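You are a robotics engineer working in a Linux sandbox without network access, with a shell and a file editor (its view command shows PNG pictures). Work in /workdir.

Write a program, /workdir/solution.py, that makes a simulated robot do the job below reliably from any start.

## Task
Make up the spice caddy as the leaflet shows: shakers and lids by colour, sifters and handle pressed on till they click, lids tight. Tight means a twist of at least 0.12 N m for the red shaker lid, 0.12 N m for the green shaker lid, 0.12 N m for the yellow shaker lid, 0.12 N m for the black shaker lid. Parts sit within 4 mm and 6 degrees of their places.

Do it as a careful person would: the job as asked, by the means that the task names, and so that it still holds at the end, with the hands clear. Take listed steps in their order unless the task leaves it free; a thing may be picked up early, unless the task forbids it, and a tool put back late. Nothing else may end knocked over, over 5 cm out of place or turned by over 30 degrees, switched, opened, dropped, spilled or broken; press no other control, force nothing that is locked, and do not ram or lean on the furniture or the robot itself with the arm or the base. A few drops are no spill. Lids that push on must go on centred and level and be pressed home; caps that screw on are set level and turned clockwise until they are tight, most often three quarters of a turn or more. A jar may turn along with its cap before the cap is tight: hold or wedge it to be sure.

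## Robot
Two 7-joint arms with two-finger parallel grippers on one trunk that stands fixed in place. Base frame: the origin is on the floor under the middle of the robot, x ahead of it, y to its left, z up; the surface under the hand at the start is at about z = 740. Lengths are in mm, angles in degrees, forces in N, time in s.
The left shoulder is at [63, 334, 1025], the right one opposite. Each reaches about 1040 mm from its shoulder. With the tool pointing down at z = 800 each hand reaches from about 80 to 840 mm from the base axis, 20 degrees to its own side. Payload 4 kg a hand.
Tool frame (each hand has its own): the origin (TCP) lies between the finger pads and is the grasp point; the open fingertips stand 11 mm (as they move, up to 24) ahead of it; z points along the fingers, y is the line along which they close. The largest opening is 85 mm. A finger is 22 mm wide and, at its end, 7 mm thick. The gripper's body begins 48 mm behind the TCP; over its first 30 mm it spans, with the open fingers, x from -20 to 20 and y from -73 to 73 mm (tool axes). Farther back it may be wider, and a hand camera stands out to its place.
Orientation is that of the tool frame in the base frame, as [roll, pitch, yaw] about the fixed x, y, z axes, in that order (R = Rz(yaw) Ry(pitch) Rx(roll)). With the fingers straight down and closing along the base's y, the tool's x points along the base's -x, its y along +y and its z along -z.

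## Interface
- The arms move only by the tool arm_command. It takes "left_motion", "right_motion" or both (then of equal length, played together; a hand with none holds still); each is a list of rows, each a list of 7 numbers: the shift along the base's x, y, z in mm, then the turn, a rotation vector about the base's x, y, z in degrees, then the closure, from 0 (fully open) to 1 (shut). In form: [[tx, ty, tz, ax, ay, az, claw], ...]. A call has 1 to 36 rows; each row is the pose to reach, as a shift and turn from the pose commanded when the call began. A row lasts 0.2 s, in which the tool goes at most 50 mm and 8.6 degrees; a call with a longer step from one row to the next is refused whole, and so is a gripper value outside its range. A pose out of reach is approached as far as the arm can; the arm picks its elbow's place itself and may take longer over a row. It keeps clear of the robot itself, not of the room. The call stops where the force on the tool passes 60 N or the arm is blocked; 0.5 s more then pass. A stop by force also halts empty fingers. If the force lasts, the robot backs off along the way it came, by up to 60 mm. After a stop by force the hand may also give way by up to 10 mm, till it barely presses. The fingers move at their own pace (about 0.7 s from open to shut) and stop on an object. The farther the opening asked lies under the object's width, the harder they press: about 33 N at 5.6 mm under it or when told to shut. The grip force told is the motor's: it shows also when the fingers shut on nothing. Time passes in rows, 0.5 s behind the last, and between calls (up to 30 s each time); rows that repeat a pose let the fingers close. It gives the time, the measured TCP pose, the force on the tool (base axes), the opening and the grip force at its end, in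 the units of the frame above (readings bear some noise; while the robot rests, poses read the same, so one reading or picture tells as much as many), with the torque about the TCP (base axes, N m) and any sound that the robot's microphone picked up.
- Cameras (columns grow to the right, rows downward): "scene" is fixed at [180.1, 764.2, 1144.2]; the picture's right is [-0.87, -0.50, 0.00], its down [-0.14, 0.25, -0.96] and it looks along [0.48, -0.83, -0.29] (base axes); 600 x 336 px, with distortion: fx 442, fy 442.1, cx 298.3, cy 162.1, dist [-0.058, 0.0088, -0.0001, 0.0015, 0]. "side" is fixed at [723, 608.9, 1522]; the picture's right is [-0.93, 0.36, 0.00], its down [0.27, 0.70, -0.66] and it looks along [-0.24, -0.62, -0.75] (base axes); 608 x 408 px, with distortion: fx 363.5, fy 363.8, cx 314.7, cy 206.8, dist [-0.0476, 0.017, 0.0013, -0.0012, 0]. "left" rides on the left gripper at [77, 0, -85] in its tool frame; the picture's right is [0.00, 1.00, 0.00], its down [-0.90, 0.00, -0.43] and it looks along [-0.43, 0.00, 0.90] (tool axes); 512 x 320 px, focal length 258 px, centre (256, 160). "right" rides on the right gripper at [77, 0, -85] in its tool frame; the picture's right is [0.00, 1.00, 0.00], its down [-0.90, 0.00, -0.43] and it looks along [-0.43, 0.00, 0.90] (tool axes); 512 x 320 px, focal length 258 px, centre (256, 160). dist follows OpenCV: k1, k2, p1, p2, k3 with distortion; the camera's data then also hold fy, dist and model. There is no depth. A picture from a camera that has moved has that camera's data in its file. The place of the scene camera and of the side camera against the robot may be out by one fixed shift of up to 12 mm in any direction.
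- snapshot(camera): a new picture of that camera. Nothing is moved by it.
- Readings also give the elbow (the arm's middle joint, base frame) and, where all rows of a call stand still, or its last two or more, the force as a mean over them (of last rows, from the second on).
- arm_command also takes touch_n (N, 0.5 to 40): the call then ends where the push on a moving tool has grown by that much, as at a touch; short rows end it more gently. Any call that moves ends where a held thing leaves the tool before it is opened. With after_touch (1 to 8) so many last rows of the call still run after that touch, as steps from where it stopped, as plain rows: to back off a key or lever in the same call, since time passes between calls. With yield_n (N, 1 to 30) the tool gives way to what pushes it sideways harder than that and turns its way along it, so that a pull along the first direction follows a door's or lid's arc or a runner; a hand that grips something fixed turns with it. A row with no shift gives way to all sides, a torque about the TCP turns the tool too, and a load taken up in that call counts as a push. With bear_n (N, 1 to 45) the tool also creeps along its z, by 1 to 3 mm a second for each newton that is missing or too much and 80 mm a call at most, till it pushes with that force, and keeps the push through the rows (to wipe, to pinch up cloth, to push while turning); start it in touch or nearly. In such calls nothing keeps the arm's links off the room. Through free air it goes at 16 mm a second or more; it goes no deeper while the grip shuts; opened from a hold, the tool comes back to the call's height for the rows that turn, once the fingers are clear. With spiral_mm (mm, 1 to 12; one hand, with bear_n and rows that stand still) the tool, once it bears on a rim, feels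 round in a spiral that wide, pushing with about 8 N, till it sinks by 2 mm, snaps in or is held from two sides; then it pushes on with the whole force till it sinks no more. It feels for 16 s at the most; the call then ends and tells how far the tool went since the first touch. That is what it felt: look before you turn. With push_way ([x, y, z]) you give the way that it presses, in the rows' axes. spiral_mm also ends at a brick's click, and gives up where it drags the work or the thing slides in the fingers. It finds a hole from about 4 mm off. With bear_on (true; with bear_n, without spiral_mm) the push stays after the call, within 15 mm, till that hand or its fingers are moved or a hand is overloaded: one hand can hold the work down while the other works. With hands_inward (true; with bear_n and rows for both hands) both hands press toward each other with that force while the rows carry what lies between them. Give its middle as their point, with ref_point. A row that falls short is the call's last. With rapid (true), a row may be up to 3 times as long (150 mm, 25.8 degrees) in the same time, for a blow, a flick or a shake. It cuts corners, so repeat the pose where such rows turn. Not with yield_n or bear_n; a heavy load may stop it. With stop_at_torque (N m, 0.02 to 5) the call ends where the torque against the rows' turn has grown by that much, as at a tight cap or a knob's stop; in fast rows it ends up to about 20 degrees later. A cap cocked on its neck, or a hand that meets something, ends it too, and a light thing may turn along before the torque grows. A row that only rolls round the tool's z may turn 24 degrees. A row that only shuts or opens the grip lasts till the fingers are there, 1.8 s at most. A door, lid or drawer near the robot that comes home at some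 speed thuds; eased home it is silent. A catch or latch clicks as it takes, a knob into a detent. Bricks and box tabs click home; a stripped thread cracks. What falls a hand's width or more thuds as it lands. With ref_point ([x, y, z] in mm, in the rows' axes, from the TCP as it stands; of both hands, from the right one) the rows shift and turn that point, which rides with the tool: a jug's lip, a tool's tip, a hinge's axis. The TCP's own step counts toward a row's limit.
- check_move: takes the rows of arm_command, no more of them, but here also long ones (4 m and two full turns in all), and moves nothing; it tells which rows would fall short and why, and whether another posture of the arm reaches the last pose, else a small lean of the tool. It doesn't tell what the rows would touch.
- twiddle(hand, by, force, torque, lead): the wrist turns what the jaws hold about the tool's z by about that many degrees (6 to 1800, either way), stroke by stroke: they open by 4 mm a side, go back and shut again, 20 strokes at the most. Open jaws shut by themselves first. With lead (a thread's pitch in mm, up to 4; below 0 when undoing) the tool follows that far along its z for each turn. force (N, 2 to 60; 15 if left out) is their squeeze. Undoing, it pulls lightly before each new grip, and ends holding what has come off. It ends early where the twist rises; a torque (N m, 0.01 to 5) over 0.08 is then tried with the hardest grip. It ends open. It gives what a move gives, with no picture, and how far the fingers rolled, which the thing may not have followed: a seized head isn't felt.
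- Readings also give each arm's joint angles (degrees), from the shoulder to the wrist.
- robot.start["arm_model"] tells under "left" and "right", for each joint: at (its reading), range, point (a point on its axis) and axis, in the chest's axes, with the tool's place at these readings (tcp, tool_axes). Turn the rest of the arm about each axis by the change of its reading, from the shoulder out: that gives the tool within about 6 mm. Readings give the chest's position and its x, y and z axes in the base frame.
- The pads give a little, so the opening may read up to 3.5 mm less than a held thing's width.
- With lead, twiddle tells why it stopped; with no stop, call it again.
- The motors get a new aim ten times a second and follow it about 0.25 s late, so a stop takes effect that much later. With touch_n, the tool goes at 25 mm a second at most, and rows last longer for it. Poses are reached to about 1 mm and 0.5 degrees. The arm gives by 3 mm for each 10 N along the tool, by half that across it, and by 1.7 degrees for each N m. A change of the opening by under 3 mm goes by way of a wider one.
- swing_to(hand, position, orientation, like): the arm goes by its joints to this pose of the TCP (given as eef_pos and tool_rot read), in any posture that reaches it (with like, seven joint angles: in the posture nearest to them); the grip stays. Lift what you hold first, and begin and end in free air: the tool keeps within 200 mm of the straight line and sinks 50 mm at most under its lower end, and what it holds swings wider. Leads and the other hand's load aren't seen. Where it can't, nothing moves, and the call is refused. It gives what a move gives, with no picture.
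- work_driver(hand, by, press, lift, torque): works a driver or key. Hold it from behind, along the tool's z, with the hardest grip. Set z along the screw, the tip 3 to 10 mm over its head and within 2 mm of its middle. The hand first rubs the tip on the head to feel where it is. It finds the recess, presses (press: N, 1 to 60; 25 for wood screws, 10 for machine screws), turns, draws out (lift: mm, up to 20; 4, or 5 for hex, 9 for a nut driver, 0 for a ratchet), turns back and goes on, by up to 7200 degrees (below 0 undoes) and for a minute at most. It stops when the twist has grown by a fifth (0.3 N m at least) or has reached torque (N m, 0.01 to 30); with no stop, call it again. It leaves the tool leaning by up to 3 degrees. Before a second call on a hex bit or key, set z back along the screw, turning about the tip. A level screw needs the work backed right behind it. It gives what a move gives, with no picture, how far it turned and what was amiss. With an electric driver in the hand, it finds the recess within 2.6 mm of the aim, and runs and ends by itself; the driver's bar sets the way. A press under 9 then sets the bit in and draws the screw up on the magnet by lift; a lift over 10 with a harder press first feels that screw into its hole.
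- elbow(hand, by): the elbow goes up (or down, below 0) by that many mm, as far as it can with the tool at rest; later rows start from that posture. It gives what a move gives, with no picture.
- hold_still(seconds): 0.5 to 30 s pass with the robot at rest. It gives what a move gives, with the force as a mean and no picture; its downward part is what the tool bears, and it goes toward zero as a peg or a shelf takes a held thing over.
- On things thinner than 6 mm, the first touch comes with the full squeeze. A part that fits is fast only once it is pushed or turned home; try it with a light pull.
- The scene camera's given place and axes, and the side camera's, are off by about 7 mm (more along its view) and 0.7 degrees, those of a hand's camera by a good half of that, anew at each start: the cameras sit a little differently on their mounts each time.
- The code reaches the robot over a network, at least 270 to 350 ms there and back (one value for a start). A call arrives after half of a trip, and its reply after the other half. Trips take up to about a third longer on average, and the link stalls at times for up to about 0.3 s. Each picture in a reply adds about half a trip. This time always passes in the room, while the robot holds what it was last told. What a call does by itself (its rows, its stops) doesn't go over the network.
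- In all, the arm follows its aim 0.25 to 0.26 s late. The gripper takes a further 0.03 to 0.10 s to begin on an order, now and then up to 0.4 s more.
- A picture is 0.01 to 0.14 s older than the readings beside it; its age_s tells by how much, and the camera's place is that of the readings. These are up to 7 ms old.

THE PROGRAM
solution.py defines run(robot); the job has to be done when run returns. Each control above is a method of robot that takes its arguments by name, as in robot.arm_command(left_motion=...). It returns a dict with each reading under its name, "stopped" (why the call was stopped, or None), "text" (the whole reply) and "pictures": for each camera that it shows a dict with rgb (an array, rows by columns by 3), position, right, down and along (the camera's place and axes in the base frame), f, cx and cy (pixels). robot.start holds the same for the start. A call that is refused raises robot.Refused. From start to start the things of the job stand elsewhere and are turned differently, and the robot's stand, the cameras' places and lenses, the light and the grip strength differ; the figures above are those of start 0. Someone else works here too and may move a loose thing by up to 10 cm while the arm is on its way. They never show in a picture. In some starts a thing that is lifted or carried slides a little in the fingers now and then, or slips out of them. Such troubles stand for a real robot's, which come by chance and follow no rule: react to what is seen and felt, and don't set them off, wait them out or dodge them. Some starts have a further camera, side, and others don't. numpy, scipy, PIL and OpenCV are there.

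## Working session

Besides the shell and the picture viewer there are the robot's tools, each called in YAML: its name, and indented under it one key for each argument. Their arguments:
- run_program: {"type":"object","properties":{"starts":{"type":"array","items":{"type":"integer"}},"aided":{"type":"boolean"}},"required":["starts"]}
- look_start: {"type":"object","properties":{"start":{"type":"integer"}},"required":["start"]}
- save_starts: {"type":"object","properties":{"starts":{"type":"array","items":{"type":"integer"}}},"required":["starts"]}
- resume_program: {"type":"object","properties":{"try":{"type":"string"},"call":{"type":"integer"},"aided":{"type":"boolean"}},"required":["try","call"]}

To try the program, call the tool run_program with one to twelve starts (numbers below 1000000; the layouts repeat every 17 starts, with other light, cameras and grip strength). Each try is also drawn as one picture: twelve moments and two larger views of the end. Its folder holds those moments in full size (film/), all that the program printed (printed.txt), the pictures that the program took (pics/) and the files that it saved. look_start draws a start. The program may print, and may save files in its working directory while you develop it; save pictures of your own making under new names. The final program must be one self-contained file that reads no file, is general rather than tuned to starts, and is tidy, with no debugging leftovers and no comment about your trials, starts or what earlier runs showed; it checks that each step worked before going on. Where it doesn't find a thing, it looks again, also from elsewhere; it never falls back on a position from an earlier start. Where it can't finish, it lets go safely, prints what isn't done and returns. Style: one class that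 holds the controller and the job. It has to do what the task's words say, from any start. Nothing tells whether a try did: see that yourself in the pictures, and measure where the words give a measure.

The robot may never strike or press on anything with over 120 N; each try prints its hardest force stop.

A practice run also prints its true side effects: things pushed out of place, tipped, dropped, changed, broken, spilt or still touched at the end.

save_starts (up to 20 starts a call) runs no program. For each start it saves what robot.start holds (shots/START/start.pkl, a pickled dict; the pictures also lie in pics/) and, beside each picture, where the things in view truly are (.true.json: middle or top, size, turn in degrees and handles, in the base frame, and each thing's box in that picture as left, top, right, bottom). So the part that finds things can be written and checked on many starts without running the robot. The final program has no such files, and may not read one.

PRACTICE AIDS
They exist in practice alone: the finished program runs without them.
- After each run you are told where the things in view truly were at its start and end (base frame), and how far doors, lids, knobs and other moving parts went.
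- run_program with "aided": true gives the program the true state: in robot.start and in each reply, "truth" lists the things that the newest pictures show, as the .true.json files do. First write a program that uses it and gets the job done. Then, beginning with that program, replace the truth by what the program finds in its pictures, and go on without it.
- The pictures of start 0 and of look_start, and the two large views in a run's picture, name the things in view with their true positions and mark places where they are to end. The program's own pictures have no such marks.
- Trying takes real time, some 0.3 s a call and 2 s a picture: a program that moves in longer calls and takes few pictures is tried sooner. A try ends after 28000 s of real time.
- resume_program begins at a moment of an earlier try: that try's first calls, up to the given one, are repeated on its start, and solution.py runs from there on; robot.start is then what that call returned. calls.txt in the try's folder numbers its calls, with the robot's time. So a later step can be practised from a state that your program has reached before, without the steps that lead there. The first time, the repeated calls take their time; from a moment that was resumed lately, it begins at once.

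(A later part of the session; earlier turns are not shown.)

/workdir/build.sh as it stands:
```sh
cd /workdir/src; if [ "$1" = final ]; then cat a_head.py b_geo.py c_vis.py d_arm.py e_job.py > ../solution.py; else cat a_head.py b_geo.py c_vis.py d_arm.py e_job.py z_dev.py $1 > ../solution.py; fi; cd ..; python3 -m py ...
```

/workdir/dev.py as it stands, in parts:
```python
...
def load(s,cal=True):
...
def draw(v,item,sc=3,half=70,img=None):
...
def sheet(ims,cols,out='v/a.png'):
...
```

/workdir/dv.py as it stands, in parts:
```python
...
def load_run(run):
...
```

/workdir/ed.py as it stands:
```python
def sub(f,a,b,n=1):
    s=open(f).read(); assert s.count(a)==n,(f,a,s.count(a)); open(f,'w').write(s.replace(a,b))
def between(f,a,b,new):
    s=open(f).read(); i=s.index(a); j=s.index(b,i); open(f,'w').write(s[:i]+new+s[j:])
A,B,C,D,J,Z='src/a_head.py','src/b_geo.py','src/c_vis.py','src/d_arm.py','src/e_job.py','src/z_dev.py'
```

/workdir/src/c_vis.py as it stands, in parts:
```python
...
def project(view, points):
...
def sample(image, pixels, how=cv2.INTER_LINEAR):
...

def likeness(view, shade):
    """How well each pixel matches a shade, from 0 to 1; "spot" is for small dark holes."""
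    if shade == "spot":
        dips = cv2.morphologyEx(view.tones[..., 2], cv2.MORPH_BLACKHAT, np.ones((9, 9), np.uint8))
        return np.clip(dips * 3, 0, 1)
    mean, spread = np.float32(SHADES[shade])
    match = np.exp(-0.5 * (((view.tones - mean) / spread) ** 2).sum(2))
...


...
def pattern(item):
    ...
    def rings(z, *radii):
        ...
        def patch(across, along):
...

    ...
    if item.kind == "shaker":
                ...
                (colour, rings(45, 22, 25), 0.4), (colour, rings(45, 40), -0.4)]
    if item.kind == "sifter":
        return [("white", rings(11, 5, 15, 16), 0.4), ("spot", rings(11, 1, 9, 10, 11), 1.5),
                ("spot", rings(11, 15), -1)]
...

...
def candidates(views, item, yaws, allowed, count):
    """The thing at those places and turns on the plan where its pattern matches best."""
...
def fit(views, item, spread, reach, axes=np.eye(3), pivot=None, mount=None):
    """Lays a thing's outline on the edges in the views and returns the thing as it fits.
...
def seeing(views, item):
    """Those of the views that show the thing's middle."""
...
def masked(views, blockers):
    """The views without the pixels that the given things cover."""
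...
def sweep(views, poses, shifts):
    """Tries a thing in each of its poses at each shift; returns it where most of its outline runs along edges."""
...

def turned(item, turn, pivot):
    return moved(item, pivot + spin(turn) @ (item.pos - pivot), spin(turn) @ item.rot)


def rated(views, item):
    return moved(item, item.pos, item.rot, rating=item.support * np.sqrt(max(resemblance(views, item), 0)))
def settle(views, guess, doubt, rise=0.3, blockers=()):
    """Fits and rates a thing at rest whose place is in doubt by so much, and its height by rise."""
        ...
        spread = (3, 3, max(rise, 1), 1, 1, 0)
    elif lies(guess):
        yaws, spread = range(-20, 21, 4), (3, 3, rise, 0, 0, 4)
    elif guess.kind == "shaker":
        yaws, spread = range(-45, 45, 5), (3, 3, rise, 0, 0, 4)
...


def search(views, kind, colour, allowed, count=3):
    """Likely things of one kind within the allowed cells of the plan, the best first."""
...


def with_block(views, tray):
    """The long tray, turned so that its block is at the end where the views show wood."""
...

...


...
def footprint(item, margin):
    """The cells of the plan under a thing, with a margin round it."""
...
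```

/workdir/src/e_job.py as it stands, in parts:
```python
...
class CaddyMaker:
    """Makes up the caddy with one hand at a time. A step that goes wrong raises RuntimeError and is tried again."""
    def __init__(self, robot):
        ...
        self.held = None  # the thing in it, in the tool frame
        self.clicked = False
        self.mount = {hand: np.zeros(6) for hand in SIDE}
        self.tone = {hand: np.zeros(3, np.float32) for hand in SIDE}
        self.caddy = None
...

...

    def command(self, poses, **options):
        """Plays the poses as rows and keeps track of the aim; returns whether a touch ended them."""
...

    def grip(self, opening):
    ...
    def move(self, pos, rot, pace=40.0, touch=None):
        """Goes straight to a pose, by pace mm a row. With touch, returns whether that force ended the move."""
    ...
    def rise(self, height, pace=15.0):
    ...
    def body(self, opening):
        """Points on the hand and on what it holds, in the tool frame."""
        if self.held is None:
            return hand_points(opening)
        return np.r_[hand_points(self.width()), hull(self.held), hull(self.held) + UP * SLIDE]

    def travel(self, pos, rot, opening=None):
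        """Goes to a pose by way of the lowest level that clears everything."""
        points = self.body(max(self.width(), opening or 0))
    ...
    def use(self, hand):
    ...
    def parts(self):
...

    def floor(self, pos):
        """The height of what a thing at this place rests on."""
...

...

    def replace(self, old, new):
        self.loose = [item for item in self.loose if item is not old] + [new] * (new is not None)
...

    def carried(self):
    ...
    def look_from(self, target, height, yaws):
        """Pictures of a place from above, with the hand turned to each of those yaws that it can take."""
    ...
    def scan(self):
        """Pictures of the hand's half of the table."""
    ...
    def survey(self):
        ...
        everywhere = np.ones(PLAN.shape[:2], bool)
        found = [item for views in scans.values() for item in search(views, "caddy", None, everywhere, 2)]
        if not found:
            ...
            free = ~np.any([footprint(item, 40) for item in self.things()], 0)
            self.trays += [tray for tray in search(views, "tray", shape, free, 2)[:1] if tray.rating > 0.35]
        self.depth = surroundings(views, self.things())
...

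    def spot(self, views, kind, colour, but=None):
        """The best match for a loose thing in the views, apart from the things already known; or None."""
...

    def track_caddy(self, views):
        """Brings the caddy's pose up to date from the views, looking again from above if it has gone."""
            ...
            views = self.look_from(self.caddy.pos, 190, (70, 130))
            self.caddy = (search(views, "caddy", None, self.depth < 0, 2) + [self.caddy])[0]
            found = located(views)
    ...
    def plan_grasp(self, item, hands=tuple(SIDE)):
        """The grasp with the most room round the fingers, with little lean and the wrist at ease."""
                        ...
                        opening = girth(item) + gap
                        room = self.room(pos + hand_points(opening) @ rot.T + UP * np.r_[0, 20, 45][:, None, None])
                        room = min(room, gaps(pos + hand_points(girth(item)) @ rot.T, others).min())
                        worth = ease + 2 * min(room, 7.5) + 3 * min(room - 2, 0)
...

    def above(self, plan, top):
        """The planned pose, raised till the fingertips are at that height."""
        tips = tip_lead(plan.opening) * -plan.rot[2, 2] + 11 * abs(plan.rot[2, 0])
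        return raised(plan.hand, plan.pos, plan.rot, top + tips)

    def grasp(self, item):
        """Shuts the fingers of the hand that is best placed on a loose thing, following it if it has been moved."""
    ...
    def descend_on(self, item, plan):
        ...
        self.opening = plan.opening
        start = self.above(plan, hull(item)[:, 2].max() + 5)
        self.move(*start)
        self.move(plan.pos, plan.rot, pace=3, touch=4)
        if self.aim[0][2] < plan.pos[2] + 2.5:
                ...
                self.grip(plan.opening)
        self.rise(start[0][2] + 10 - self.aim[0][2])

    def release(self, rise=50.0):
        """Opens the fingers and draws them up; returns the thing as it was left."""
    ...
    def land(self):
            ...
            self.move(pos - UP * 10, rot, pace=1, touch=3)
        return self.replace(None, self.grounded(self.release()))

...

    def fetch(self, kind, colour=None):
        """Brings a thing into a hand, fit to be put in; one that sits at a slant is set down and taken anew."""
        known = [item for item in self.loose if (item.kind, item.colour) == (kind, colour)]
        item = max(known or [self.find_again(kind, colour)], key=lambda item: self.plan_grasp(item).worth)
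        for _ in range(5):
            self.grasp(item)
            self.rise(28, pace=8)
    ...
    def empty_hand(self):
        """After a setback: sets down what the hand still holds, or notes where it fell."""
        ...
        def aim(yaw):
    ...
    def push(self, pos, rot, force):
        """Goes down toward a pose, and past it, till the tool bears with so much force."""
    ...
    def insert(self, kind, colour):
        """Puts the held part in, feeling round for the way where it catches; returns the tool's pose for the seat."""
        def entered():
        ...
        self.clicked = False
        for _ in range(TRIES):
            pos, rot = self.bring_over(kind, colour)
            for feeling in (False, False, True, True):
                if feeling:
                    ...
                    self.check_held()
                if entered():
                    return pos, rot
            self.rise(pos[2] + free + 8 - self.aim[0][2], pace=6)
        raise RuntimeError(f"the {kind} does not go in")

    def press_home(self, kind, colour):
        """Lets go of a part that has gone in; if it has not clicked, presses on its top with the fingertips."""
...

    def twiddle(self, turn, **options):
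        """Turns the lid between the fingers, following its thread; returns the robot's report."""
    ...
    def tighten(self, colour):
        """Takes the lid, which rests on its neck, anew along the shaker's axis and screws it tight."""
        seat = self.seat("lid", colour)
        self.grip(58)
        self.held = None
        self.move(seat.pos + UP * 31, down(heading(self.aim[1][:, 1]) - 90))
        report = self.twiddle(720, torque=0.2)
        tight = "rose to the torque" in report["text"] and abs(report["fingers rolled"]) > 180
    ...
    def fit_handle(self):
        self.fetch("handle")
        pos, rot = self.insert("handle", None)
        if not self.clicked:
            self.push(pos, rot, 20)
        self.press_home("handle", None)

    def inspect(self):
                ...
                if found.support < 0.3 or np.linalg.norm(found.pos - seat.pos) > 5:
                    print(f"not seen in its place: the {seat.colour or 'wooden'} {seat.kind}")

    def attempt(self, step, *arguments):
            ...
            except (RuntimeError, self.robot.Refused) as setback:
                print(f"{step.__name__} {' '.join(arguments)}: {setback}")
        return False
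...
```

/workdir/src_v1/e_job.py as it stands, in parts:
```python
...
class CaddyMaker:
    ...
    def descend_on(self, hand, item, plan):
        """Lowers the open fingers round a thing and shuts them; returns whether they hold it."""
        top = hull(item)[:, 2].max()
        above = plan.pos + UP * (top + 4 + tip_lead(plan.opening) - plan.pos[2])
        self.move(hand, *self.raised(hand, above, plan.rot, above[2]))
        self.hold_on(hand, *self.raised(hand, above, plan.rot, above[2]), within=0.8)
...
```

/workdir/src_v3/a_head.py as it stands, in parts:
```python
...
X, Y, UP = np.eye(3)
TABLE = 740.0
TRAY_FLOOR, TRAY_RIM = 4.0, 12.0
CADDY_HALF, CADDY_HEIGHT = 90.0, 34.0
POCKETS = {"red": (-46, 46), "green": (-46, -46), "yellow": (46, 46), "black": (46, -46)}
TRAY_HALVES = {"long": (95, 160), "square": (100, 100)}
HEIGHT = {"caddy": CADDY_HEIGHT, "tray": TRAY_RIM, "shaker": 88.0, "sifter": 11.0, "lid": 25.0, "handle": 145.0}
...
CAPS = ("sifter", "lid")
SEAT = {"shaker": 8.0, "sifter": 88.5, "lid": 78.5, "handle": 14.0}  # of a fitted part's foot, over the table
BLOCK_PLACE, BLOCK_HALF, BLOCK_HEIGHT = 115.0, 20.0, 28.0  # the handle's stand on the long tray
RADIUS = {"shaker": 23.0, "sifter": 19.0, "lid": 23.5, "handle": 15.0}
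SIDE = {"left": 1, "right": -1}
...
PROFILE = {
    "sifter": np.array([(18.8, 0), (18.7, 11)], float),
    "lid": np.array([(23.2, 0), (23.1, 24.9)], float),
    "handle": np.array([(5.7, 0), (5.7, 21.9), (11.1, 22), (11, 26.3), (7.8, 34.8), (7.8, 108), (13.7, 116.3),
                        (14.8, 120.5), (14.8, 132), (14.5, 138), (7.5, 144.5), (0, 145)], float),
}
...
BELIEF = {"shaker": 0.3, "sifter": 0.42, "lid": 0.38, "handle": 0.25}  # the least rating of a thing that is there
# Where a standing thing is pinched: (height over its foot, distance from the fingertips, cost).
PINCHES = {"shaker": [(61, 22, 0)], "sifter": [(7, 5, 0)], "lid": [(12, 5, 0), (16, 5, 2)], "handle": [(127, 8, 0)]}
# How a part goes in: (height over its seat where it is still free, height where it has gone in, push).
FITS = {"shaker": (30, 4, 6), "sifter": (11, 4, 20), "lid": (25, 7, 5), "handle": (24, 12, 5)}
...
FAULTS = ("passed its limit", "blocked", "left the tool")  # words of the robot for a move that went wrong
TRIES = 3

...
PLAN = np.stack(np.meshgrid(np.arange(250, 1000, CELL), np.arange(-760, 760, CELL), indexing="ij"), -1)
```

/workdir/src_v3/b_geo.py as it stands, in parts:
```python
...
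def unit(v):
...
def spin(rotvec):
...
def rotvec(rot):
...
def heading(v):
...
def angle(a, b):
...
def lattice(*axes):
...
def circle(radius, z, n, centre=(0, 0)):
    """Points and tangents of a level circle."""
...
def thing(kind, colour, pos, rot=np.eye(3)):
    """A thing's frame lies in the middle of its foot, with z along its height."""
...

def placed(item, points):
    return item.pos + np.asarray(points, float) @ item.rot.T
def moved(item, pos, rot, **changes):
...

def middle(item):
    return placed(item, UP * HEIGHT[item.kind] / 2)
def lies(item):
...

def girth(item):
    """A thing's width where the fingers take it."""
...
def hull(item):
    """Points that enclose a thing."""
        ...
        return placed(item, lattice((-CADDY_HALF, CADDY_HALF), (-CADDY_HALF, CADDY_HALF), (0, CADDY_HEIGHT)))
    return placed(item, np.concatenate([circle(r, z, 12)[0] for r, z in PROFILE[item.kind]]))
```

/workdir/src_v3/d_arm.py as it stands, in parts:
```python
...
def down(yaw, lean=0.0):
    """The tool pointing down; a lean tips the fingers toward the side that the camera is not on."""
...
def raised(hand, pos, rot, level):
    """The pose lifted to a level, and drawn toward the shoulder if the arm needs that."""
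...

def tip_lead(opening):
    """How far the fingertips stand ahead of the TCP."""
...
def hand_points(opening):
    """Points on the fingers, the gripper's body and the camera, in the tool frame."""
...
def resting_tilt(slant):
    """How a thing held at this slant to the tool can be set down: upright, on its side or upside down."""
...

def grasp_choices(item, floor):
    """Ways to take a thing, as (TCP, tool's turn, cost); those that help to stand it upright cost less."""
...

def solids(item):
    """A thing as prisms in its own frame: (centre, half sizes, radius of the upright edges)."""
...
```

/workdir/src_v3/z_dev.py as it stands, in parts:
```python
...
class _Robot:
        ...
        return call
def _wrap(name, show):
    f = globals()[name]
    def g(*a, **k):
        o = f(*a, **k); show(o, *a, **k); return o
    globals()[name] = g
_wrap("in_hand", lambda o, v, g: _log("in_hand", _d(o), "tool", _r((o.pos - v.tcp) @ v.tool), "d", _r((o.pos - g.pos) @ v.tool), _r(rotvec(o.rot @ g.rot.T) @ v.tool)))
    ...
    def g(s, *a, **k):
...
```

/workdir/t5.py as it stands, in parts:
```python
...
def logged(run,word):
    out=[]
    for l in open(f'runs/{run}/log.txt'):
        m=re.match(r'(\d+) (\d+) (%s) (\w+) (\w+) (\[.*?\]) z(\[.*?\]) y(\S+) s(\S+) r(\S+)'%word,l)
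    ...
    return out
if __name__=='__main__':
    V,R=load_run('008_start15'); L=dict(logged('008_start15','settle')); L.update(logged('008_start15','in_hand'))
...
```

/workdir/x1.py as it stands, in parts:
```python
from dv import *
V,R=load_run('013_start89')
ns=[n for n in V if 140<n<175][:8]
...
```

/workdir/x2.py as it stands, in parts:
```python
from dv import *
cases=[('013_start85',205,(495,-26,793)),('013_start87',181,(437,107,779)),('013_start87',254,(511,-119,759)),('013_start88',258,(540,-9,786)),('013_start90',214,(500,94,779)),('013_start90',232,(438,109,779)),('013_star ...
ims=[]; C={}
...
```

```bash
cd /workdir && python3 - <<'E'
from ed import *
sub(B,'''def girth(item):''','''def askew(item):
    return angle(item.rot[:, 2], UP) > 5


def girth(item):''')
sub(B,'''def middle(item):''','''def turned(item, turn, pivot):
    return moved(item, pivot + spin(turn) @ (item.pos - pivot), spin(turn) @ item.rot)


def middle(item):''')
sub(C,'''def turned(item, turn, pivot):
    return moved(item, pivot + spin(turn) @ (item.pos - pivot), spin(turn) @ item.rot)


''','')
sub(B,'''    return placed(item, np.concatenate([circle(r, z, 12)[0] for r, z in PROFILE[item.kind]]))''','''    return placed(item, np.concatenate([circle(r, z, 12)[0] for r, z in PROFILE[item.kind]]))


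def rested(item, level):
    """The thing with its lowest point at that level."""
    return moved(item, item.pos + UP * (level - hull(item)[:, 2].min()), item.rot)''')
between(C,'def likeness(view, shade):','    mean, spread','''def likeness(view, shade):
    """How well each pixel matches a shade, from 0 to 1; "spot" is for small dark holes, "ridge" for thin bright rims."""
    if shade in ("spot", "ridge"):
        how = cv2.MORPH_BLACKHAT if shade == "spot" else cv2.MORPH_TOPHAT
        return np.clip(3 * cv2.morphologyEx(view.tones[..., 2], how, np.ones((9, 9), np.uint8)), 0, 1)
''')
sub(C,'''    if item.kind == "sifter":
        return [("white"''','''    if item.kind in CAPS and askew(item):
        shade, height = colour or "steel", HEIGHT[item.kind]
        around = circle(36, 0, 30)[0] @ item.rot + UP * height / 2
        marks = [(shade, rings(height / 2, 4, 10, 15), 1), (shade, around, -0.6)]
        return marks + [("ridge", rings(0, 18), 1)] * (item.kind == "sifter")
    if item.kind == "sifter":
        return [("white"''')
sub(C,'''    elif lies(guess):
        yaws, spread = range(-20, 21, 4), (3, 3, rise, 0, 0, 4)
''','''    elif askew(guess):
        yaws, spread = range(-20, 21, 4), (3, 3, max(rise, 1), 1.5, 1.5, 4)
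''')
between(C,'def search(views, kind','def with_block','''def search(views, kind, colour, allowed, level=TABLE, count=3):
    """Likely things of one kind that stand at a level within the allowed cells of the plan, the best first.

    The handle may also lie.
    """
    yaws = {"caddy": range(0, 360, 5), "tray": range(0, 180, 3)}.get(kind, [0])
    foot = level + {"caddy": 0, "tray": 0, "handle": 7}.get(kind, 2)
    guesses = candidates(views, thing(kind, colour, (0, 0, foot)), yaws, allowed, count)
    if kind == "handle":
        lying = thing(kind, colour, (-HEIGHT[kind] / 2, 0, level + 19), spin(Y * 90))
        for guess in candidates(views, lying, range(0, 180, 6), allowed, count):
            guesses += [guess, turned(guess, UP * 180, placed(guess, UP * (HEIGHT[kind] / 2 + 10)))]
    doubt = 3.0 if kind == "tray" else 10.0
    return sorted((settle(views, guess, doubt, rise=2.0) for guess in guesses), key=lambda found: -found.rating)


def search_fallen(views, kind, colour, allowed, level, count=3):
    """Likely shakers or caps that have come to rest any way up."""
    if kind == "shaker":
        lying = thing(kind, colour, (-HEIGHT[kind] / 2, 0, level + 27), spin(Y * 90))
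        guesses = candidates(views, lying, range(0, 360, 10), allowed, count)
        guesses += candidates(views, thing(kind, colour, (0, 0, level)), [0], allowed, 1)
        tips, rolls = lattice((-12, 0, 12), (-12, 0, 12), [0]), range(0, 90, 10)
    else:
        inverted = thing(kind, colour, (0, 0, level + HEIGHT[kind] + 4), spin(Y * 180))
        guesses = candidates(views, inverted, [0], allowed, count)
        tips, rolls = lattice(*[range(-90, 91, 15)] * 2, [0]), [0]
    turns = [rotvec(spin(tip) @ spin(UP * roll)) for tip in tips if np.linalg.norm(tip) < 96 for roll in rolls]
    steps = np.arange(-10.5, 11, 1.5)
    found = []
    for guess in guesses:
        near = sorted(seeing(views, guess), key=lambda view: np.linalg.norm(view.pos - guess.pos))[:3]
        poses = [rested(turned(guess, guess.rot @ turn, middle(guess)), level + 1) for turn in turns]
        item = sweep(near, poses, lattice(steps, steps, [0]))
        for _ in range(2 if near else 0):
            item = fit(near, item, (3, 3, 3, 5, 5, 5), 4.0, pivot=middle(item))
        found.append(rated(near, right_way_up(near, item)) if near else item)
    return found


def right_way_up(views, item):
    """A cap, turned over if need be, so that its mouth is the end where a bright rim runs round a dark inside."""
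    rims = []
    for view in views if item.kind in CAPS else []:
        facing = unit(view.pos - middle(item)) @ item.rot[:, 2]
        rim, inside = (project(view, placed(item, circle(RADIUS[item.kind] - r, HEIGHT[item.kind] * (facing > 0), 36)[0]))
                       for r in (1.3, 5))
        contrast = (sample(view.tones, rim) - sample(view.tones, inside))[..., 2][sample(view.clear, rim, 0) > 0]
        if len(contrast) > 12:
            rims.append((abs(facing), facing > 0, np.median(contrast)))
    if not rims:
        return item
    _, top_seen, contrast = max(rims)
    item.contrast = contrast
    return turned(item, item.rot[:, 0] * 180, middle(item)) if top_seen == (contrast > MOUTH[item.kind]) else item


''')
sub(A,'''# Where a standing thing''','''MOUTH = {"sifter": 0.1, "lid": 0.2}  # how much brighter than its inside a cap's mouth is at least, as a logarithm
# Where a standing thing''')
sub(J,'search(views, "caddy", None, everywhere, 2)','search(views, "caddy", None, everywhere, count=2)')
sub(J,'search(views, "tray", shape, free, 2)','search(views, "tray", shape, free, count=2)')
sub(J,'search(views, "caddy", None, self.depth < 0, 2)','search(views, "caddy", None, self.depth < 0, count=2)')
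E
cat > x4.py <<'E'
from t5 import *
import time
cases=[('013_start89',148,'shaker','yellow',(660,342,774),744),('013_start89',157,'shaker','yellow',(660,342,774),744),('012_start78',203,'sifter',None,(557,-69,754),740),('013_start85',205,'sifter',None,(495,-26,793),774),('013_start87',254,'lid','red',(511,-119,759),740),('013_start88',258,'lid','red',(540,-9,786),774),('013_start90',214,'sifter',None,(500,94,779),774),('013_start90',232,'sifter',None,(438,109,779),774),('013_start90',268,'lid','green',(518,139,838),822),('013_start85',240,'lid','red',(611,-256,756),744)]
ims=[]; C={}
for run,n,kind,col,p,level in cases:
    if run not in C: C[run]=load_run(run)[0]
    V=C[run]; vs=[V[k] for k in V if n-4<=k<=n][-2:]; t0=time.time()
    allowed=np.linalg.norm(PLAN-p[:2],axis=2)<(200 if level<750 else 50)
    F=sorted(search_fallen(vs,kind,col,allowed,level),key=lambda f:-f.rating); t1=time.time()-t0
    S=search(vs,kind,col,allowed,level)
    tr=[u['tilt'] for u in vs[-1].truth if np.linalg.norm(np.subtract(u.get('centre',(0,0,0)),p))<5]
    print(run,kind,tr,f'{t1:.1f}s',[(np.round(middle(f)-p).astype(int).tolist(),round(angle(f.rot[:,2],UP)),round(f.support,2),round(f.rating,2),round(float(getattr(f,'contrast',0)),2)) for f in F],'| std',[(round(np.linalg.norm(middle(f)-p)),round(f.support,2),round(f.rating,2)) for f in S[:2]])
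    ims+=[draw(v,F[0],sc=2,half=60) for v in vs]
sheet(ims,6)
E
python3 x4.py | sed 's/np.float64//g'
```

```text
013_start89 shaker [90] 3.2s [([-1, -6, 8], 80, np.float32(0.53), np.float32(0.4), 0.0), ([-22, -39, 22], 19, np.float32(0.31), np.float32(0.15), 0.0), ([-29, -30, -5], 91, np.float32(0.24), np.float32(0.11), 0.0), ([-38, 24, 3], 109, np.float32(0.44), np.float32(0.1), 0.0)] | std [(132, np.float32(0.59), np.float32(0.24)), (41, np.float32(0.25), np.float32(0.15))]
013_start89 shaker [90] 2.6s [([-1, 0, -2], 89, np.float32(0.75), np.float32(0.59), 0.0), ([-4, -14, 15], 4, np.float32(0.55), np.float32(0.3), 0.0), ([-40, -27, 5], 79, np.float32(0.3), np.float32(0.16), 0.0), ([-14, -53, 3], 89, np.float32(0.32), np.float32(0.14), 0.0)] | std [(23, np.float32(0.28), np.float32(0.16)), (21, np.float32(0.38), np.float32(0.15))]
012_start78 sifter [152] 1.3s [([0, 1, 3], 148, np.float32(0.77), np.float32(0.94), 0.2), ([120, -33, 5], 60, np.float32(0.57), np.float32(0.51), 0.09), ([-48, -28, 6], 87, np.float32(0.56), np.float32(0.45), 0.04)] | std [(11, np.float32(0.58), np.float32(0.29)), (33, np.float32(0.35), np.float32(0.16))]
013_start85 sifter [90] 1.6s [([0, 0, 1], 90, np.float32(0.89), np.float32(0.98), -0.05), ([41, -26, 1], 77, np.float32(0.7), np.float32(0.49), 0.09), ([8, -30, 2], 120, np.float32(0.61), np.float32(0.41), 0.01)] | std [(39, np.float32(0.44), np.float32(0.25)), (16, np.float32(0.38), np.float32(0.25))]
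013_start87 lid [162] 0.3s [([3, -2, -1], 161, np.float32(0.63), np.float32(0.51), 0.43)] | std [(7, np.float32(0.58), np.float32(0.34))]
013_start88 lid [180] 1.2s [([-1, 1, 4], 177, np.float32(0.78), np.float32(0.52), 1.18), ([-58, 24, 11], 21, np.float32(0.5), np.float32(0.25), -0.13)] | std [(5, np.float32(0.64), np.float32(0.43))]
013_start90 sifter [180] 1.6s [([0, 0, 1], 176, np.float32(0.83), np.float32(1.06), 0.36), ([-36, -33, 11], 63, np.float32(0.58), np.float32(0.38), -0.08), ([-15, -59, 9], 32, np.float32(0.42), np.float32(0.21), 0.04)] | std [(52, np.float32(0.42), np.float32(0.22)), (39, np.float32(0.47), np.float32(0.18))]
013_start90 sifter [180] 1.5s [([0, 0, 3], 175, np.float32(0.83), np.float32(1.05), 0.37), ([61, -15, 6], 75, np.float32(0.61), np.float32(0.68), -0.11), ([-15, 53, 10], 21, np.float32(0.5), np.float32(0.46), 0.06)] | std [(52, np.float32(0.42), np.float32(0.33)), (54, np.float32(0.42), np.float32(0.09))]
013_start90 lid [27] 0.6s [([0, 0, 3], 31, np.float32(0.47), np.float32(0.4), -0.02)] | std [(2, np.float32(0.41), np.float32(0.33))]
013_start85 lid [0] 0.9s [([0, 0, 0], 1, np.float32(0.95), np.float32(0.84), 0.09), ([200, 27, 16], 117, np.float32(0.5), np.float32(0.35), 0.01)] | std [(1, np.float32(0.95), np.float32(0.84)), (209, np.float32(0.41), np.float32(0.26))]
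```

View /workdir/v/a.png

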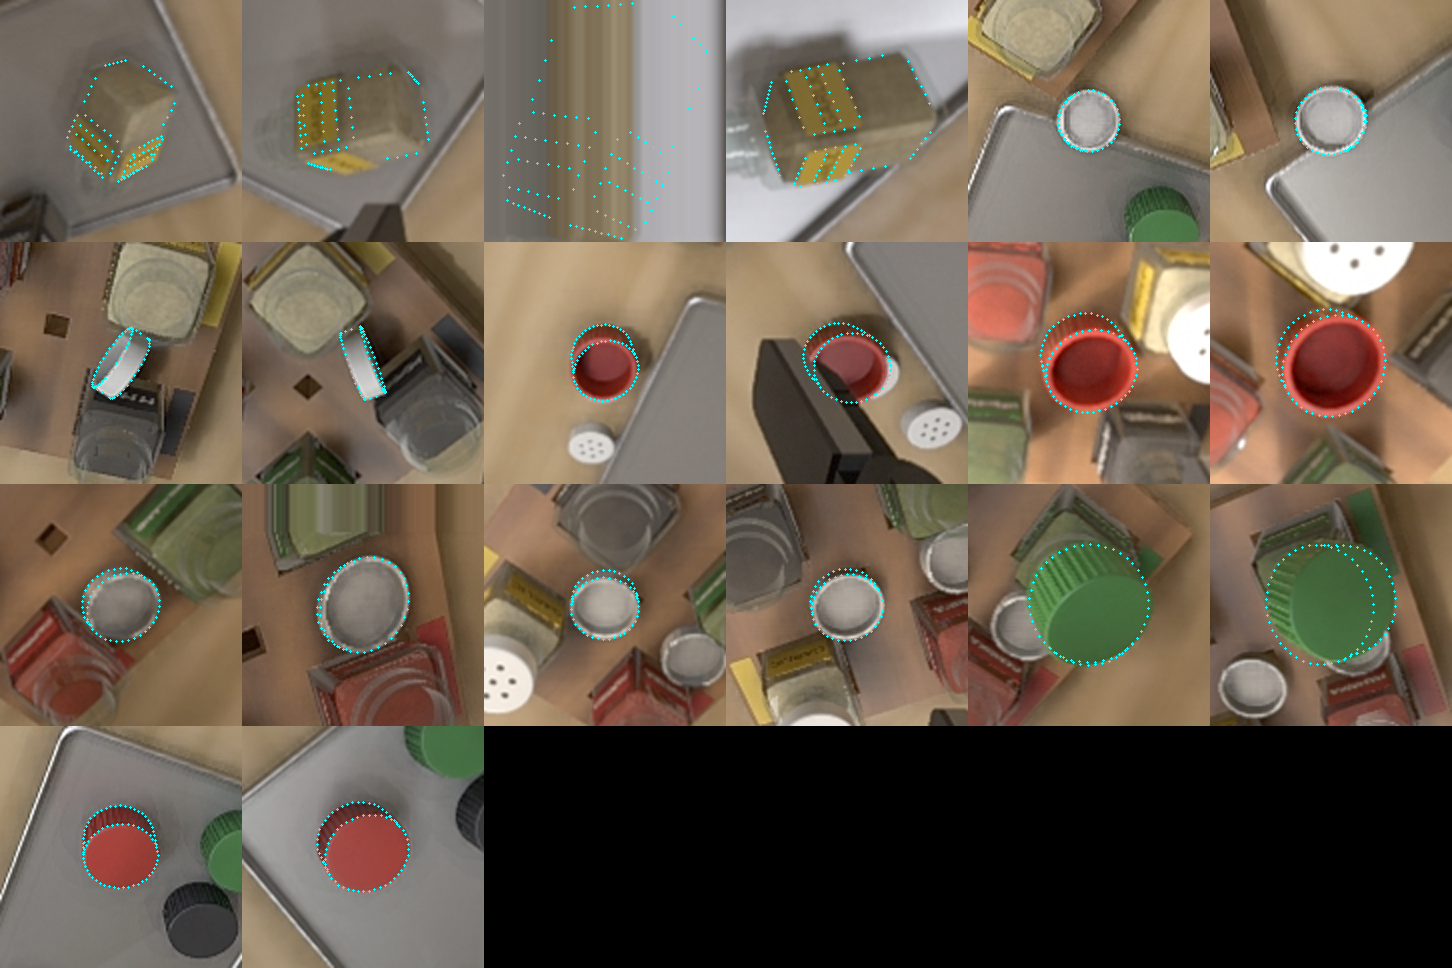

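```bash
cd /workdir && python3 - <<'E'
from ed import *
sub(C,'''        shade, height = colour or "steel", HEIGHT[item.kind]
        around = circle(36, 0, 30)[0] @ item.rot + UP * height / 2
        marks = [(shade, rings(height / 2, 4, 10, 15), 1), (shade, around, -0.6)]
        return marks + [("ridge", rings(0, 18), 1)] * (item.kind == "sifter")
''','''        half = HEIGHT[item.kind] / 2
        inside, around = rings(half, 4, 10, 15), circle(36, 0, 30)[0] @ item.rot + UP * half
        if item.kind == "lid":
            return [(colour, inside, 1), (colour, around, -0.6)]
        return [("steel", inside, 0.35), ("steel", around, -0.2), ("ridge", rings(0, 18), 0.35)]
''')
sub(C,'''    item.contrast = contrast
''','')
sub(C,'''        near = sorted(seeing(views, guess), key=lambda view: np.linalg.norm(view.pos - guess.pos))[:3]
        poses = [rested(turned(guess, guess.rot @ turn, middle(guess)), level + 1) for turn in turns]
        item = sweep(near, poses, lattice(steps, steps, [0]))
        for _ in range(2 if near else 0):
            item = fit(near, item, (3, 3, 3, 5, 5, 5), 4.0, pivot=middle(item))
        found.append(rated(near, right_way_up(near, item)) if near else item)
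''','''        near = sorted(seeing(views, guess), key=lambda view: np.linalg.norm(view.pos - guess.pos))[:3]
        if near:
            poses = [rested(turned(guess, guess.rot @ turn, middle(guess)), level + 1) for turn in turns]
            item = sweep(near, poses, lattice(steps, steps, [0]))
            for _ in range(2):
                item = fit(near, item, (3, 3, 3, 5, 5, 5), 4.0, pivot=middle(item))
            found.append(rated(near, right_way_up(near, item)))
''')
between(D,'def grasp_choices(item, floor):','def solids','''def closings(item):
    """The directions across a thing along which the fingers can close, as far as they are about level."""
    axis = item.rot[:, 2]
    if item.kind == "shaker":
        ways, steepest = [spin(axis * turn) @ item.rot[:, 1] for turn in range(0, 360, 90)], 0.72
    else:
        level = unit(np.cross(UP, axis + 0.02 * X * (not askew(item))))
        ways, steepest = [unit(np.cross(axis, spin(axis * turn) @ np.cross(level, axis))) for turn in range(0, 360, 15)], 0.3
    return [way for way in ways if abs(way[2]) < steepest]


def grasp_choices(item, floor):
    """Ways to take a thing, as (TCP, tool's turn, cost); those that help to stand it upright cost less."""
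    axis, lead, half = item.rot[:, 2], tip_lead(girth(item)), HEIGHT[item.kind] / 2
    if lies(item):
        pinches = [(placed(item, UP * along), depth, cost) for along, depth, cost in LYING_PINCHES[item.kind]]
    else:
        upward = axis * np.sign(axis[2])
        pinches = [(middle(item) + upward * (z - half), depth, cost) for z, depth, cost in PINCHES[item.kind]]
    choices, fingers = [], hand_points(girth(item) + 8)
    for closing in closings(item):
        steepest = unit(closing * closing[2] - UP)
        for lean in range(-48, 49, 8):
            rot = spin(closing * -lean) @ np.c_[np.cross(closing, steepest), closing, steepest]
            slant = angle(-rot[:, 2], axis)
            effort = resting_tilt(slant) / 4.5 + (abs(lean) + abs(slant - resting_tilt(slant))) / 8 + 4 * (slant > 3)
            if item.kind == "handle" and lies(item):
                effort = abs(slant - 90) / 2 + 30 * (axis @ rot[:, 0] < 0)  # to hand it over, knob toward the camera
            effort += 25 * abs(closing[2]) + 5 * (lies(item) and rot[2, 0] < -0.3)  # the camera would hang low
            for point, depth, cost in pinches:
                pos = point - rot @ (-np.clip(lean / 5, -6, 6) * (item.kind != "shaker"), 0, lead - depth)
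                lowest = pos[2] + (fingers @ rot[2]).min()
                choices.append((pos + steepest / steepest[2] * max(floor + 2 - lowest, 0), rot, effort + cost))
    return sorted(choices, key=lambda choice: choice[2])


''')
sub(A,'''# How a part goes in''','''LYING_PINCHES = {"shaker": [(40, 14, 2), (50, 14, 0)], "sifter": [(5.5, 6, 0)], "lid": [(12.5, 7, 0)],
                 "handle": [(along, 7, abs(along - 75) / 8) for along in range(45, 101, 5)]}
# How a part goes in''')
sub(A,'''# Where a standing thing is pinched: (height over its foot, distance from the fingertips, cost).''','''# Where a standing and a lying thing are pinched: (distance from its foot, distance from the fingertips, cost).''')
between(J,'    def floor(self, pos):','    def replace(','''    def floor(self, points):
        """The height of what a thing at each of these places rests on."""
        def over(item, halves):
            return (abs((points[..., :2] - item.pos[:2]) @ item.rot[:2, :2]) < halves).all(-1)

        height = TRAY_FLOOR * np.any([over(tray, TRAY_HALVES[tray.colour]) for tray in self.trays], 0)
        height = np.where(over(self.caddy, CADDY_HALF), CADDY_HEIGHT, height)
        for colour in POCKETS:
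            inside = NECK if ("shaker", colour) in self.fitted else SEAT["shaker"]
            height = np.where(over(self.seat("shaker", colour), 14), inside, height)
        return TABLE + height

    def grounded(self, item):
        """The thing resting on its floor, if it nearly does; the handle may stand in its block or lean on it."""
        floor = self.floor(middle(item))
        drop = hull(item)[:, 2].min() - floor
        return rested(item, floor) if floor < TABLE + NECK and -8 < drop < (0 if item.kind == "handle" else 6) else item

    def known(self, kind, colour):
        return [item for item in self.loose if item.kind == kind and item.colour in (colour, None)]

''')
sub(A,'''BLOCK_PLACE, BLOCK_HALF''','''NECK = 85.0  # of the foot of a cap that lies loose on a fitted shaker, over the table
BLOCK_PLACE, BLOCK_HALF''')
between(J,'    def spot(self','    def track_caddy','''    def unclaimed(self, kind, but):
        """The cells of the plan where a missing part may be: not those of the loose things, or of its own kind."""
        taken = [item for item in self.loose if item is not but] + [part for part in self.parts() if part.kind == kind]
        return ~np.any([self.depth >= 0] + [footprint(item, 2) for item in taken], 0)

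    def spot(self, views, kind, colour, but=None):
        """The best match in the views for a thing that stands on the table or a tray; or None."""
        found = search(masked(views, self.parts()), kind, colour, self.unclaimed(kind, but) & ~footprint(self.caddy, 5))
        return self.grounded(found[0]) if found and found[0].rating > BELIEF[kind] else None

    def spot_fallen(self, views, kind, colour, but):
        """The best match in the views for a thing that may lie any way up, and on the caddy too; or None."""
        floor, allowed, found = self.floor(PLAN), self.unclaimed(kind, but), []
        for level in np.unique(floor):
            cells = allowed & ndimage.binary_dilation(floor == level, iterations=6)
            clear = masked(views, [part for part in self.parts() if hull(part)[:, 2].max() > level + 20])
            for item in search(clear, kind, colour, cells, level, count=2):
                item = right_way_up(seeing(clear, item), item)
                found.append((item.rating + 0.08 * (not askew(item)), item))
            if kind != "handle":
                found += [(item.rating, item) for item in search_fallen(clear, kind, colour, cells, level)]
        found = [pair for pair in found if pair[1].rating > BELIEF[kind]]
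        return self.grounded(max(found, key=lambda pair: pair[0])[1]) if found else None

    def find_again(self, kind, colour, last=None):
        """Looks round the place where a thing was last, then over the whole table; takes a close look if it fell."""
        def found_in(views):
            item = self.spot_fallen(views, kind, colour, last) if views else None
            if item is not None and askew(item):
                close = self.look_from(middle(item), 150, (40, 90, 140))
                return self.spot_fallen(close or views, kind, colour, last)
            return item

        found = None if last is None else found_in(self.look_from(middle(last), 180, (70, 130)))
        for hand in sorted(SIDE, key=lambda hand: hand != self.hand):
            if found is None:
                self.use(hand)
                found = found_in(self.scan())
        if self.replace(last, found) is None:
            raise RuntimeError(f"the {name(kind, colour)} is not to be seen")
        return found

''')
sub(B,'''def placed(item''','''def name(kind, colour):
    return f"{colour} {kind}" if colour else kind


def placed(item''')
sub(J,'''                        room = self.room(pos + hand_points(opening) @ rot.T + UP * np.r_[0, 20, 45][:, None, None])
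''','''                        way = np.outer((0, 20, 45), way_up(rot))
                        room = self.room(pos + hand_points(opening) @ rot.T + way[:, None])
''')
between(J,'    def above(self','    def grasp(','''    def above(self, plan, top):
        """The planned pose, drawn up till the fingertips are at that height."""
        level = top - (hand_points(plan.opening) @ plan.rot[2]).min()
        return raised(plan.hand, plan.pos + way_up(plan.rot) * (level - plan.pos[2]), plan.rot, level)

''')
sub(D,'''def tip_lead(opening):''','''def way_up(rot):
    """The shift of the tool for each mm that it rises with the fingers keeping to their planes."""
    way = UP - rot[:, 1] * rot[2, 1]
    return way / way[2]


def tip_lead(opening):''')
sub(J,'''        start = self.above(plan, hull(item)[:, 2].max() + 5)
        self.move(*start)
''','''        top = hull(item)[:, 2].max()
        self.move(*self.above(plan, top + 5))
''')
sub(J,'''        self.rise(start[0][2] + 10 - self.aim[0][2])
''','''        self.move(*self.above(plan, top + 15), pace=15)
''')
sub(J,'''        known = [item for item in self.loose if (item.kind, item.colour) == (kind, colour)]
        item = max(known or [self.find_again(kind, colour)], key=lambda item: self.plan_grasp(item).worth)
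        for _ in range(5):
''','''        known = self.known(kind, colour) or [self.find_again(kind, colour)]
        item = max(known, key=lambda item: self.plan_grasp(item).worth)
        for _ in range(7):
''')
sub(J,'def fetch(self, kind, colour=None):','def fetch(self, kind, colour):')
sub(J,'''        """Puts the held part in, feeling round for the way where it catches; returns the tool's pose for the seat."""''','''        """Puts the held part in, feeling round for the way where it catches."""''')
sub(J,'''        self.clicked = False
        for _ in range(TRIES):
            pos, rot = self.bring_over''','''        for _ in range(TRIES):
            pos, rot = self.bring_over''')
sub(J,'''                if entered():
                    return pos, rot
''','''                if entered():
                    return
''')
between(J,'    def press_home(','    def twiddle(','''    def put_in(self, kind, colour):
        """Gets a part onto its seat and keeps hold of it; one that is seen to have fallen there upright is left."""
        seat = self.seat(kind, colour)
        self.clicked = False
        for item in self.known(kind, colour):
            if item.support > 0 and not askew(item) and (abs(item.pos - seat.pos) < (4, 4, 9)).all():
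                self.replace(item, None)
                return
        self.fetch(kind, None if kind == "sifter" else colour)
        self.insert(kind, colour)

    def press_home(self, kind, colour):
        """Presses a part that has gone in till it clicks: held between the fingers, or else with their tips."""
        seat = self.seat(kind, colour)
        if self.held is not None:
            if not self.clicked:
                self.push(self.aim[0] - UP * (self.carried().pos - seat.pos), self.aim[1], 20)
            self.release(rise=60)
        if not self.clicked:
            pos = placed(seat, UP * (HEIGHT[kind] + tip_lead(0)))
            self.travel(pos + UP * 15, self.upright(), opening=4)
            self.push(pos - UP * 10, self.aim[1], 28)
            self.rise(40, pace=8)
        if not self.clicked:
            self.replace(None, thing(kind, None, seat.pos + UP * 2))
            raise RuntimeError(f"the {kind} does not click")
        self.fitted.append((kind, colour))

    def fit_shaker(self, colour):
        self.put_in("shaker", colour)
        if self.held is not None:
            self.release(rise=60)
        self.fitted.append(("shaker", colour))

    def fit_sifter(self, colour):
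        self.put_in("sifter", colour)
        self.press_home("sifter", colour)

    def fit_lid(self, colour):
        self.put_in("lid", colour)
        self.tighten(colour)

''')
sub(J,'''        self.grip(58)
        self.held = None
        self.move(seat.pos + UP * 31, down(heading(self.aim[1][:, 1]) - 90))
''','''        if self.held is None:
            self.travel(seat.pos + UP * 60, self.upright(), opening=58)
        self.grip(58)
        self.held = None
        self.move(seat.pos + UP * 31, self.upright(), pace=6)
''')
sub(J,'''        self.fetch("handle")
        pos, rot = self.insert("handle", None)
        if not self.clicked:
            self.push(pos, rot, 20)
''','''        self.put_in("handle", None)
''')
sub(J,'''    def command(self''','''    def upright(self):
        """The tool pointing straight down, with the fingers closing the way that they do now."""
        return down(heading(self.aim[1][:, 1]) - 90)

    def command(self''')
sub(J,'''print(f"not seen in its place: the {seat.colour or 'wooden'} {seat.kind}")''','''print(f"not seen in its place: the {name(seat.kind, seat.colour)}")''')
sub(J,'''        for _ in range(TRIES):
            try:
                self.empty_hand()''','''        for _ in range(ATTEMPTS):
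            try:
                self.empty_hand()''')
sub(J,'''print(f"{step.__name__} {' '.join(arguments)}: {setback}")''','''print("setback in", step.__name__, *arguments, f"({setback})")''')
sub(A,'TRIES = 3','ATTEMPTS, TRIES = 5, 3  # at a step, and at putting a held part in')
sub(J,'''        return self.replace(None, self.grounded(self.release()))''','''        item = self.release()
        return self.replace(None, rested(item, self.floor(middle(item))))''')
E
sed -i 's/^def _wrap(name, show):/def _wrap(nm, show):/; s/f = globals()\[name\]/f = globals()[nm]/; s/globals()\[name\] = g/globals()[nm] = g/' src/z_dev.py; sh build.sh
cat > x5.py <<'E'
from t5 import *
import time
def maker(run,step):
    S,depth=pickle.load(open(f'runs/{run}/states.pkl','rb')); m=CaddyMaker.__new__(CaddyMaker); vars(m).update(pickle.loads(S[step][3])); m.depth=depth; return m
if __name__=='__main__':
  for run in ['013_start85','013_start86','013_start87','013_start88','013_start90']:
    V,R=load_run(run); m=maker(run,7); L=open(f'runs/{run}/log.txt').read().split('\n')
    for l in L:
        if 'DROPPED' in l: kind='lid' if 'lid' in l else 'sifter'
        if ' plan lid' in l or ' plan sifter' in l: pass
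        if 'in_hand' in l: col=l.split()[4]; col=None if col=='None' else col
        if 'TRUTH' in l:
            n=int(l.split()[1]); T=ast.literal_eval(l[l.index('['):]); vs=[V[k] for k in V if n-4<=k<=n][-2:]
            T=[t for t in T if kind=='sifter' or t[0].startswith(col)]
            m.loose=[t for t in m.loose if t.kind=='handle']
            t0=time.time(); f=m.spot_fallen(vs,kind,col,None); t1=time.time()-t0
            if f is None: print(run,n,kind,col,'NONE',T); continue
            u=min(T,key=lambda t:np.linalg.norm(middle(f)-t[1]))
            p=m.plan_grasp(f)
            print(run[-2:],n,kind,col,np.round(middle(f)-u[1]).astype(int).tolist(),int(u[1][2]),round(angle(f.rot[:,2],UP)),u[2],f'r{f.rating:.2f} {t1:.0f}s plan {p.worth:.0f} {getattr(p,"room",0):.0f}',end='')
            # with all true ones claimed: any false find?
            m.loose+=[thing(kind,col,np.array(t[1])-UP*HEIGHT[kind]/2) for t in T]; g=m.spot_fallen(vs,kind,col,None)
            print('' if g is None else f'  FALSE {middle(g).round()} r{g.rating:.2f} tilt {angle(g.rot[:,2],UP):.0f}')
E
time python3 x5.py
```

```text
1635 solution.py
85 169 sifter None [-1, 0, 0] 835 0 0 r0.89 5s plan -15 -2  FALSE [ 504. -272.  746.] r0.89 tilt 1
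85 187 sifter None [0, 0, 1] 745 0 0 r0.85 5s plan 11 9  FALSE [ 466. -156.  756.] r0.44 tilt 40
85 205 sifter None [-1, -2, -2] 835 0 0 r0.94 4s plan -18 -2  FALSE [407. -85. 828.] r0.48 tilt 15
85 222 sifter None [0, 0, 1] 749 0 0 r0.84 3s plan 9 6
85 240 lid red [0, 0, 1] 756 0 0 r0.84 1s plan 12 19  FALSE [ 610. -253.  770.] r0.44 tilt 68
85 258 lid green [-1, 1, 1] 756 0 0 r0.81 2s plan 12 9
85 276 lid yellow [0, 1, 1] 756 0 0 r0.84 1s plan 12 19  FALSE [ 676. -374.  772.] r0.46 tilt 24
86 169 sifter None [0, 1, 2] 835 0 0 r0.65 5s plan -20 -2  FALSE [ 678. -379.  763.] r0.43 tilt 57
86 186 sifter None [-2, 0, 1] 749 0 0 r0.67 3s plan 12 8
86 205 sifter None [142, 108, 12] 749 135 0 r0.73 4s plan -21 6  FALSE [ 680. -338.  761.] r0.73 tilt 135
86 221 sifter None [2, -2, 1] 745 0 0 r0.82 3s plan 11 36
86 240 lid red [30, -6, -70] 835 90 0 r0.75 2s plan -36 0  FALSE [544. -96. 765.] r0.75 tilt 90
86 257 lid green [0, 0, 1] 756 0 0 r0.64 1s plan 12 10
86 275 lid yellow [-1, 0, 2] 756 3 0 r0.82 1s plan 10 14  FALSE [ 641. -415.  770.] r0.42 tilt 64
87 181 sifter None [1, 0, 1] 779 0 0 r0.77 4s plan -6 -0  FALSE [437. 144. 780.] r0.44 tilt 0
87 201 sifter None [1, 1, 1] 745 3 0 r0.90 6s plan 11 17  FALSE [ 535. -225.  746.] r0.81 tilt 2
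87 218 sifter None [1, 1, 1] 745 0 0 r0.82 4s plan 12 10
87 236 sifter None [0, 1, 1] 745 0 0 r0.86 4s plan 12 10  FALSE [ 827. -108.  759.] r0.53 tilt 92
87 254 lid red [3, -2, 0] 759 161 162 r0.51 2s plan -25 10
013_start87 272 lid green NONE [('green shaker lid', [147.0, 135.0, 58.0], 180)]
87 290 lid yellow [0, 1, 1] 756 0 0 r0.72 2s plan 6 6  FALSE [ 709. -307.  764.] r0.45 tilt 22
87 307 lid black [0, 1, 1] 756 0 0 r0.66 2s plan 12 31
88 177 sifter None [-1, 1, 1] 749 0 0 r0.65 4s plan 12 30
88 195 sifter None [0, 1, 1] 745 0 0 r0.69 4s plan 12 46  FALSE [ 775. -228.  762.] r0.44 tilt 54
88 213 sifter None [-2, 1, 1] 745 2 0 r0.73 4s plan 11 20
88 240 sifter None [-1, 2, 1] 749 0 0 r0.73 4s plan 12 21  FALSE [ 563. -189.  754.] r0.42 tilt 28
88 258 lid red [-1, 1, 1] 786 178 180 r0.59 3s plan -46 1  FALSE [452.   8. 766.] r0.55 tilt 84
88 275 lid green [0, 1, 2] 756 3 0 r0.83 2s plan 11 10
88 292 lid yellow [0, 0, 1] 756 0 0 r0.74 1s plan 12 14  FALSE [ 739. -367.  769.] r0.43 tilt 50
90 167 sifter None [-1, -1, 1] 745 0 0 r0.81 3s plan 14 11  FALSE [572. -35. 752.] r0.51 tilt 22
90 187 sifter None [-1, 1, 1] 745 0 0 r0.89 4s plan 14 12
90 214 sifter None [-1, 1, 1] 745 0 0 r0.82 4s plan 14 12
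90 232 sifter None [-2, 2, 1] 745 0 0 r0.92 6s plan 14 13
90 249 lid red [0, 1, 1] 756 0 0 r0.84 1s plan 12 28  FALSE [ 731. -200.  768.] r0.38 tilt 36
90 268 lid green [21, -7, -41] 838 87 27 r0.73 2s plan -30 0  FALSE [539. 132. 797.] r0.73 tilt 87
90 286 lid yellow [-1, 1, 1] 756 0 0 r0.83 1s plan 12 18  FALSE [ 643. -140.  757.] r0.81 tilt 2
real	4m24.099s
user	4m17.340s
sys	0m3.807s
```

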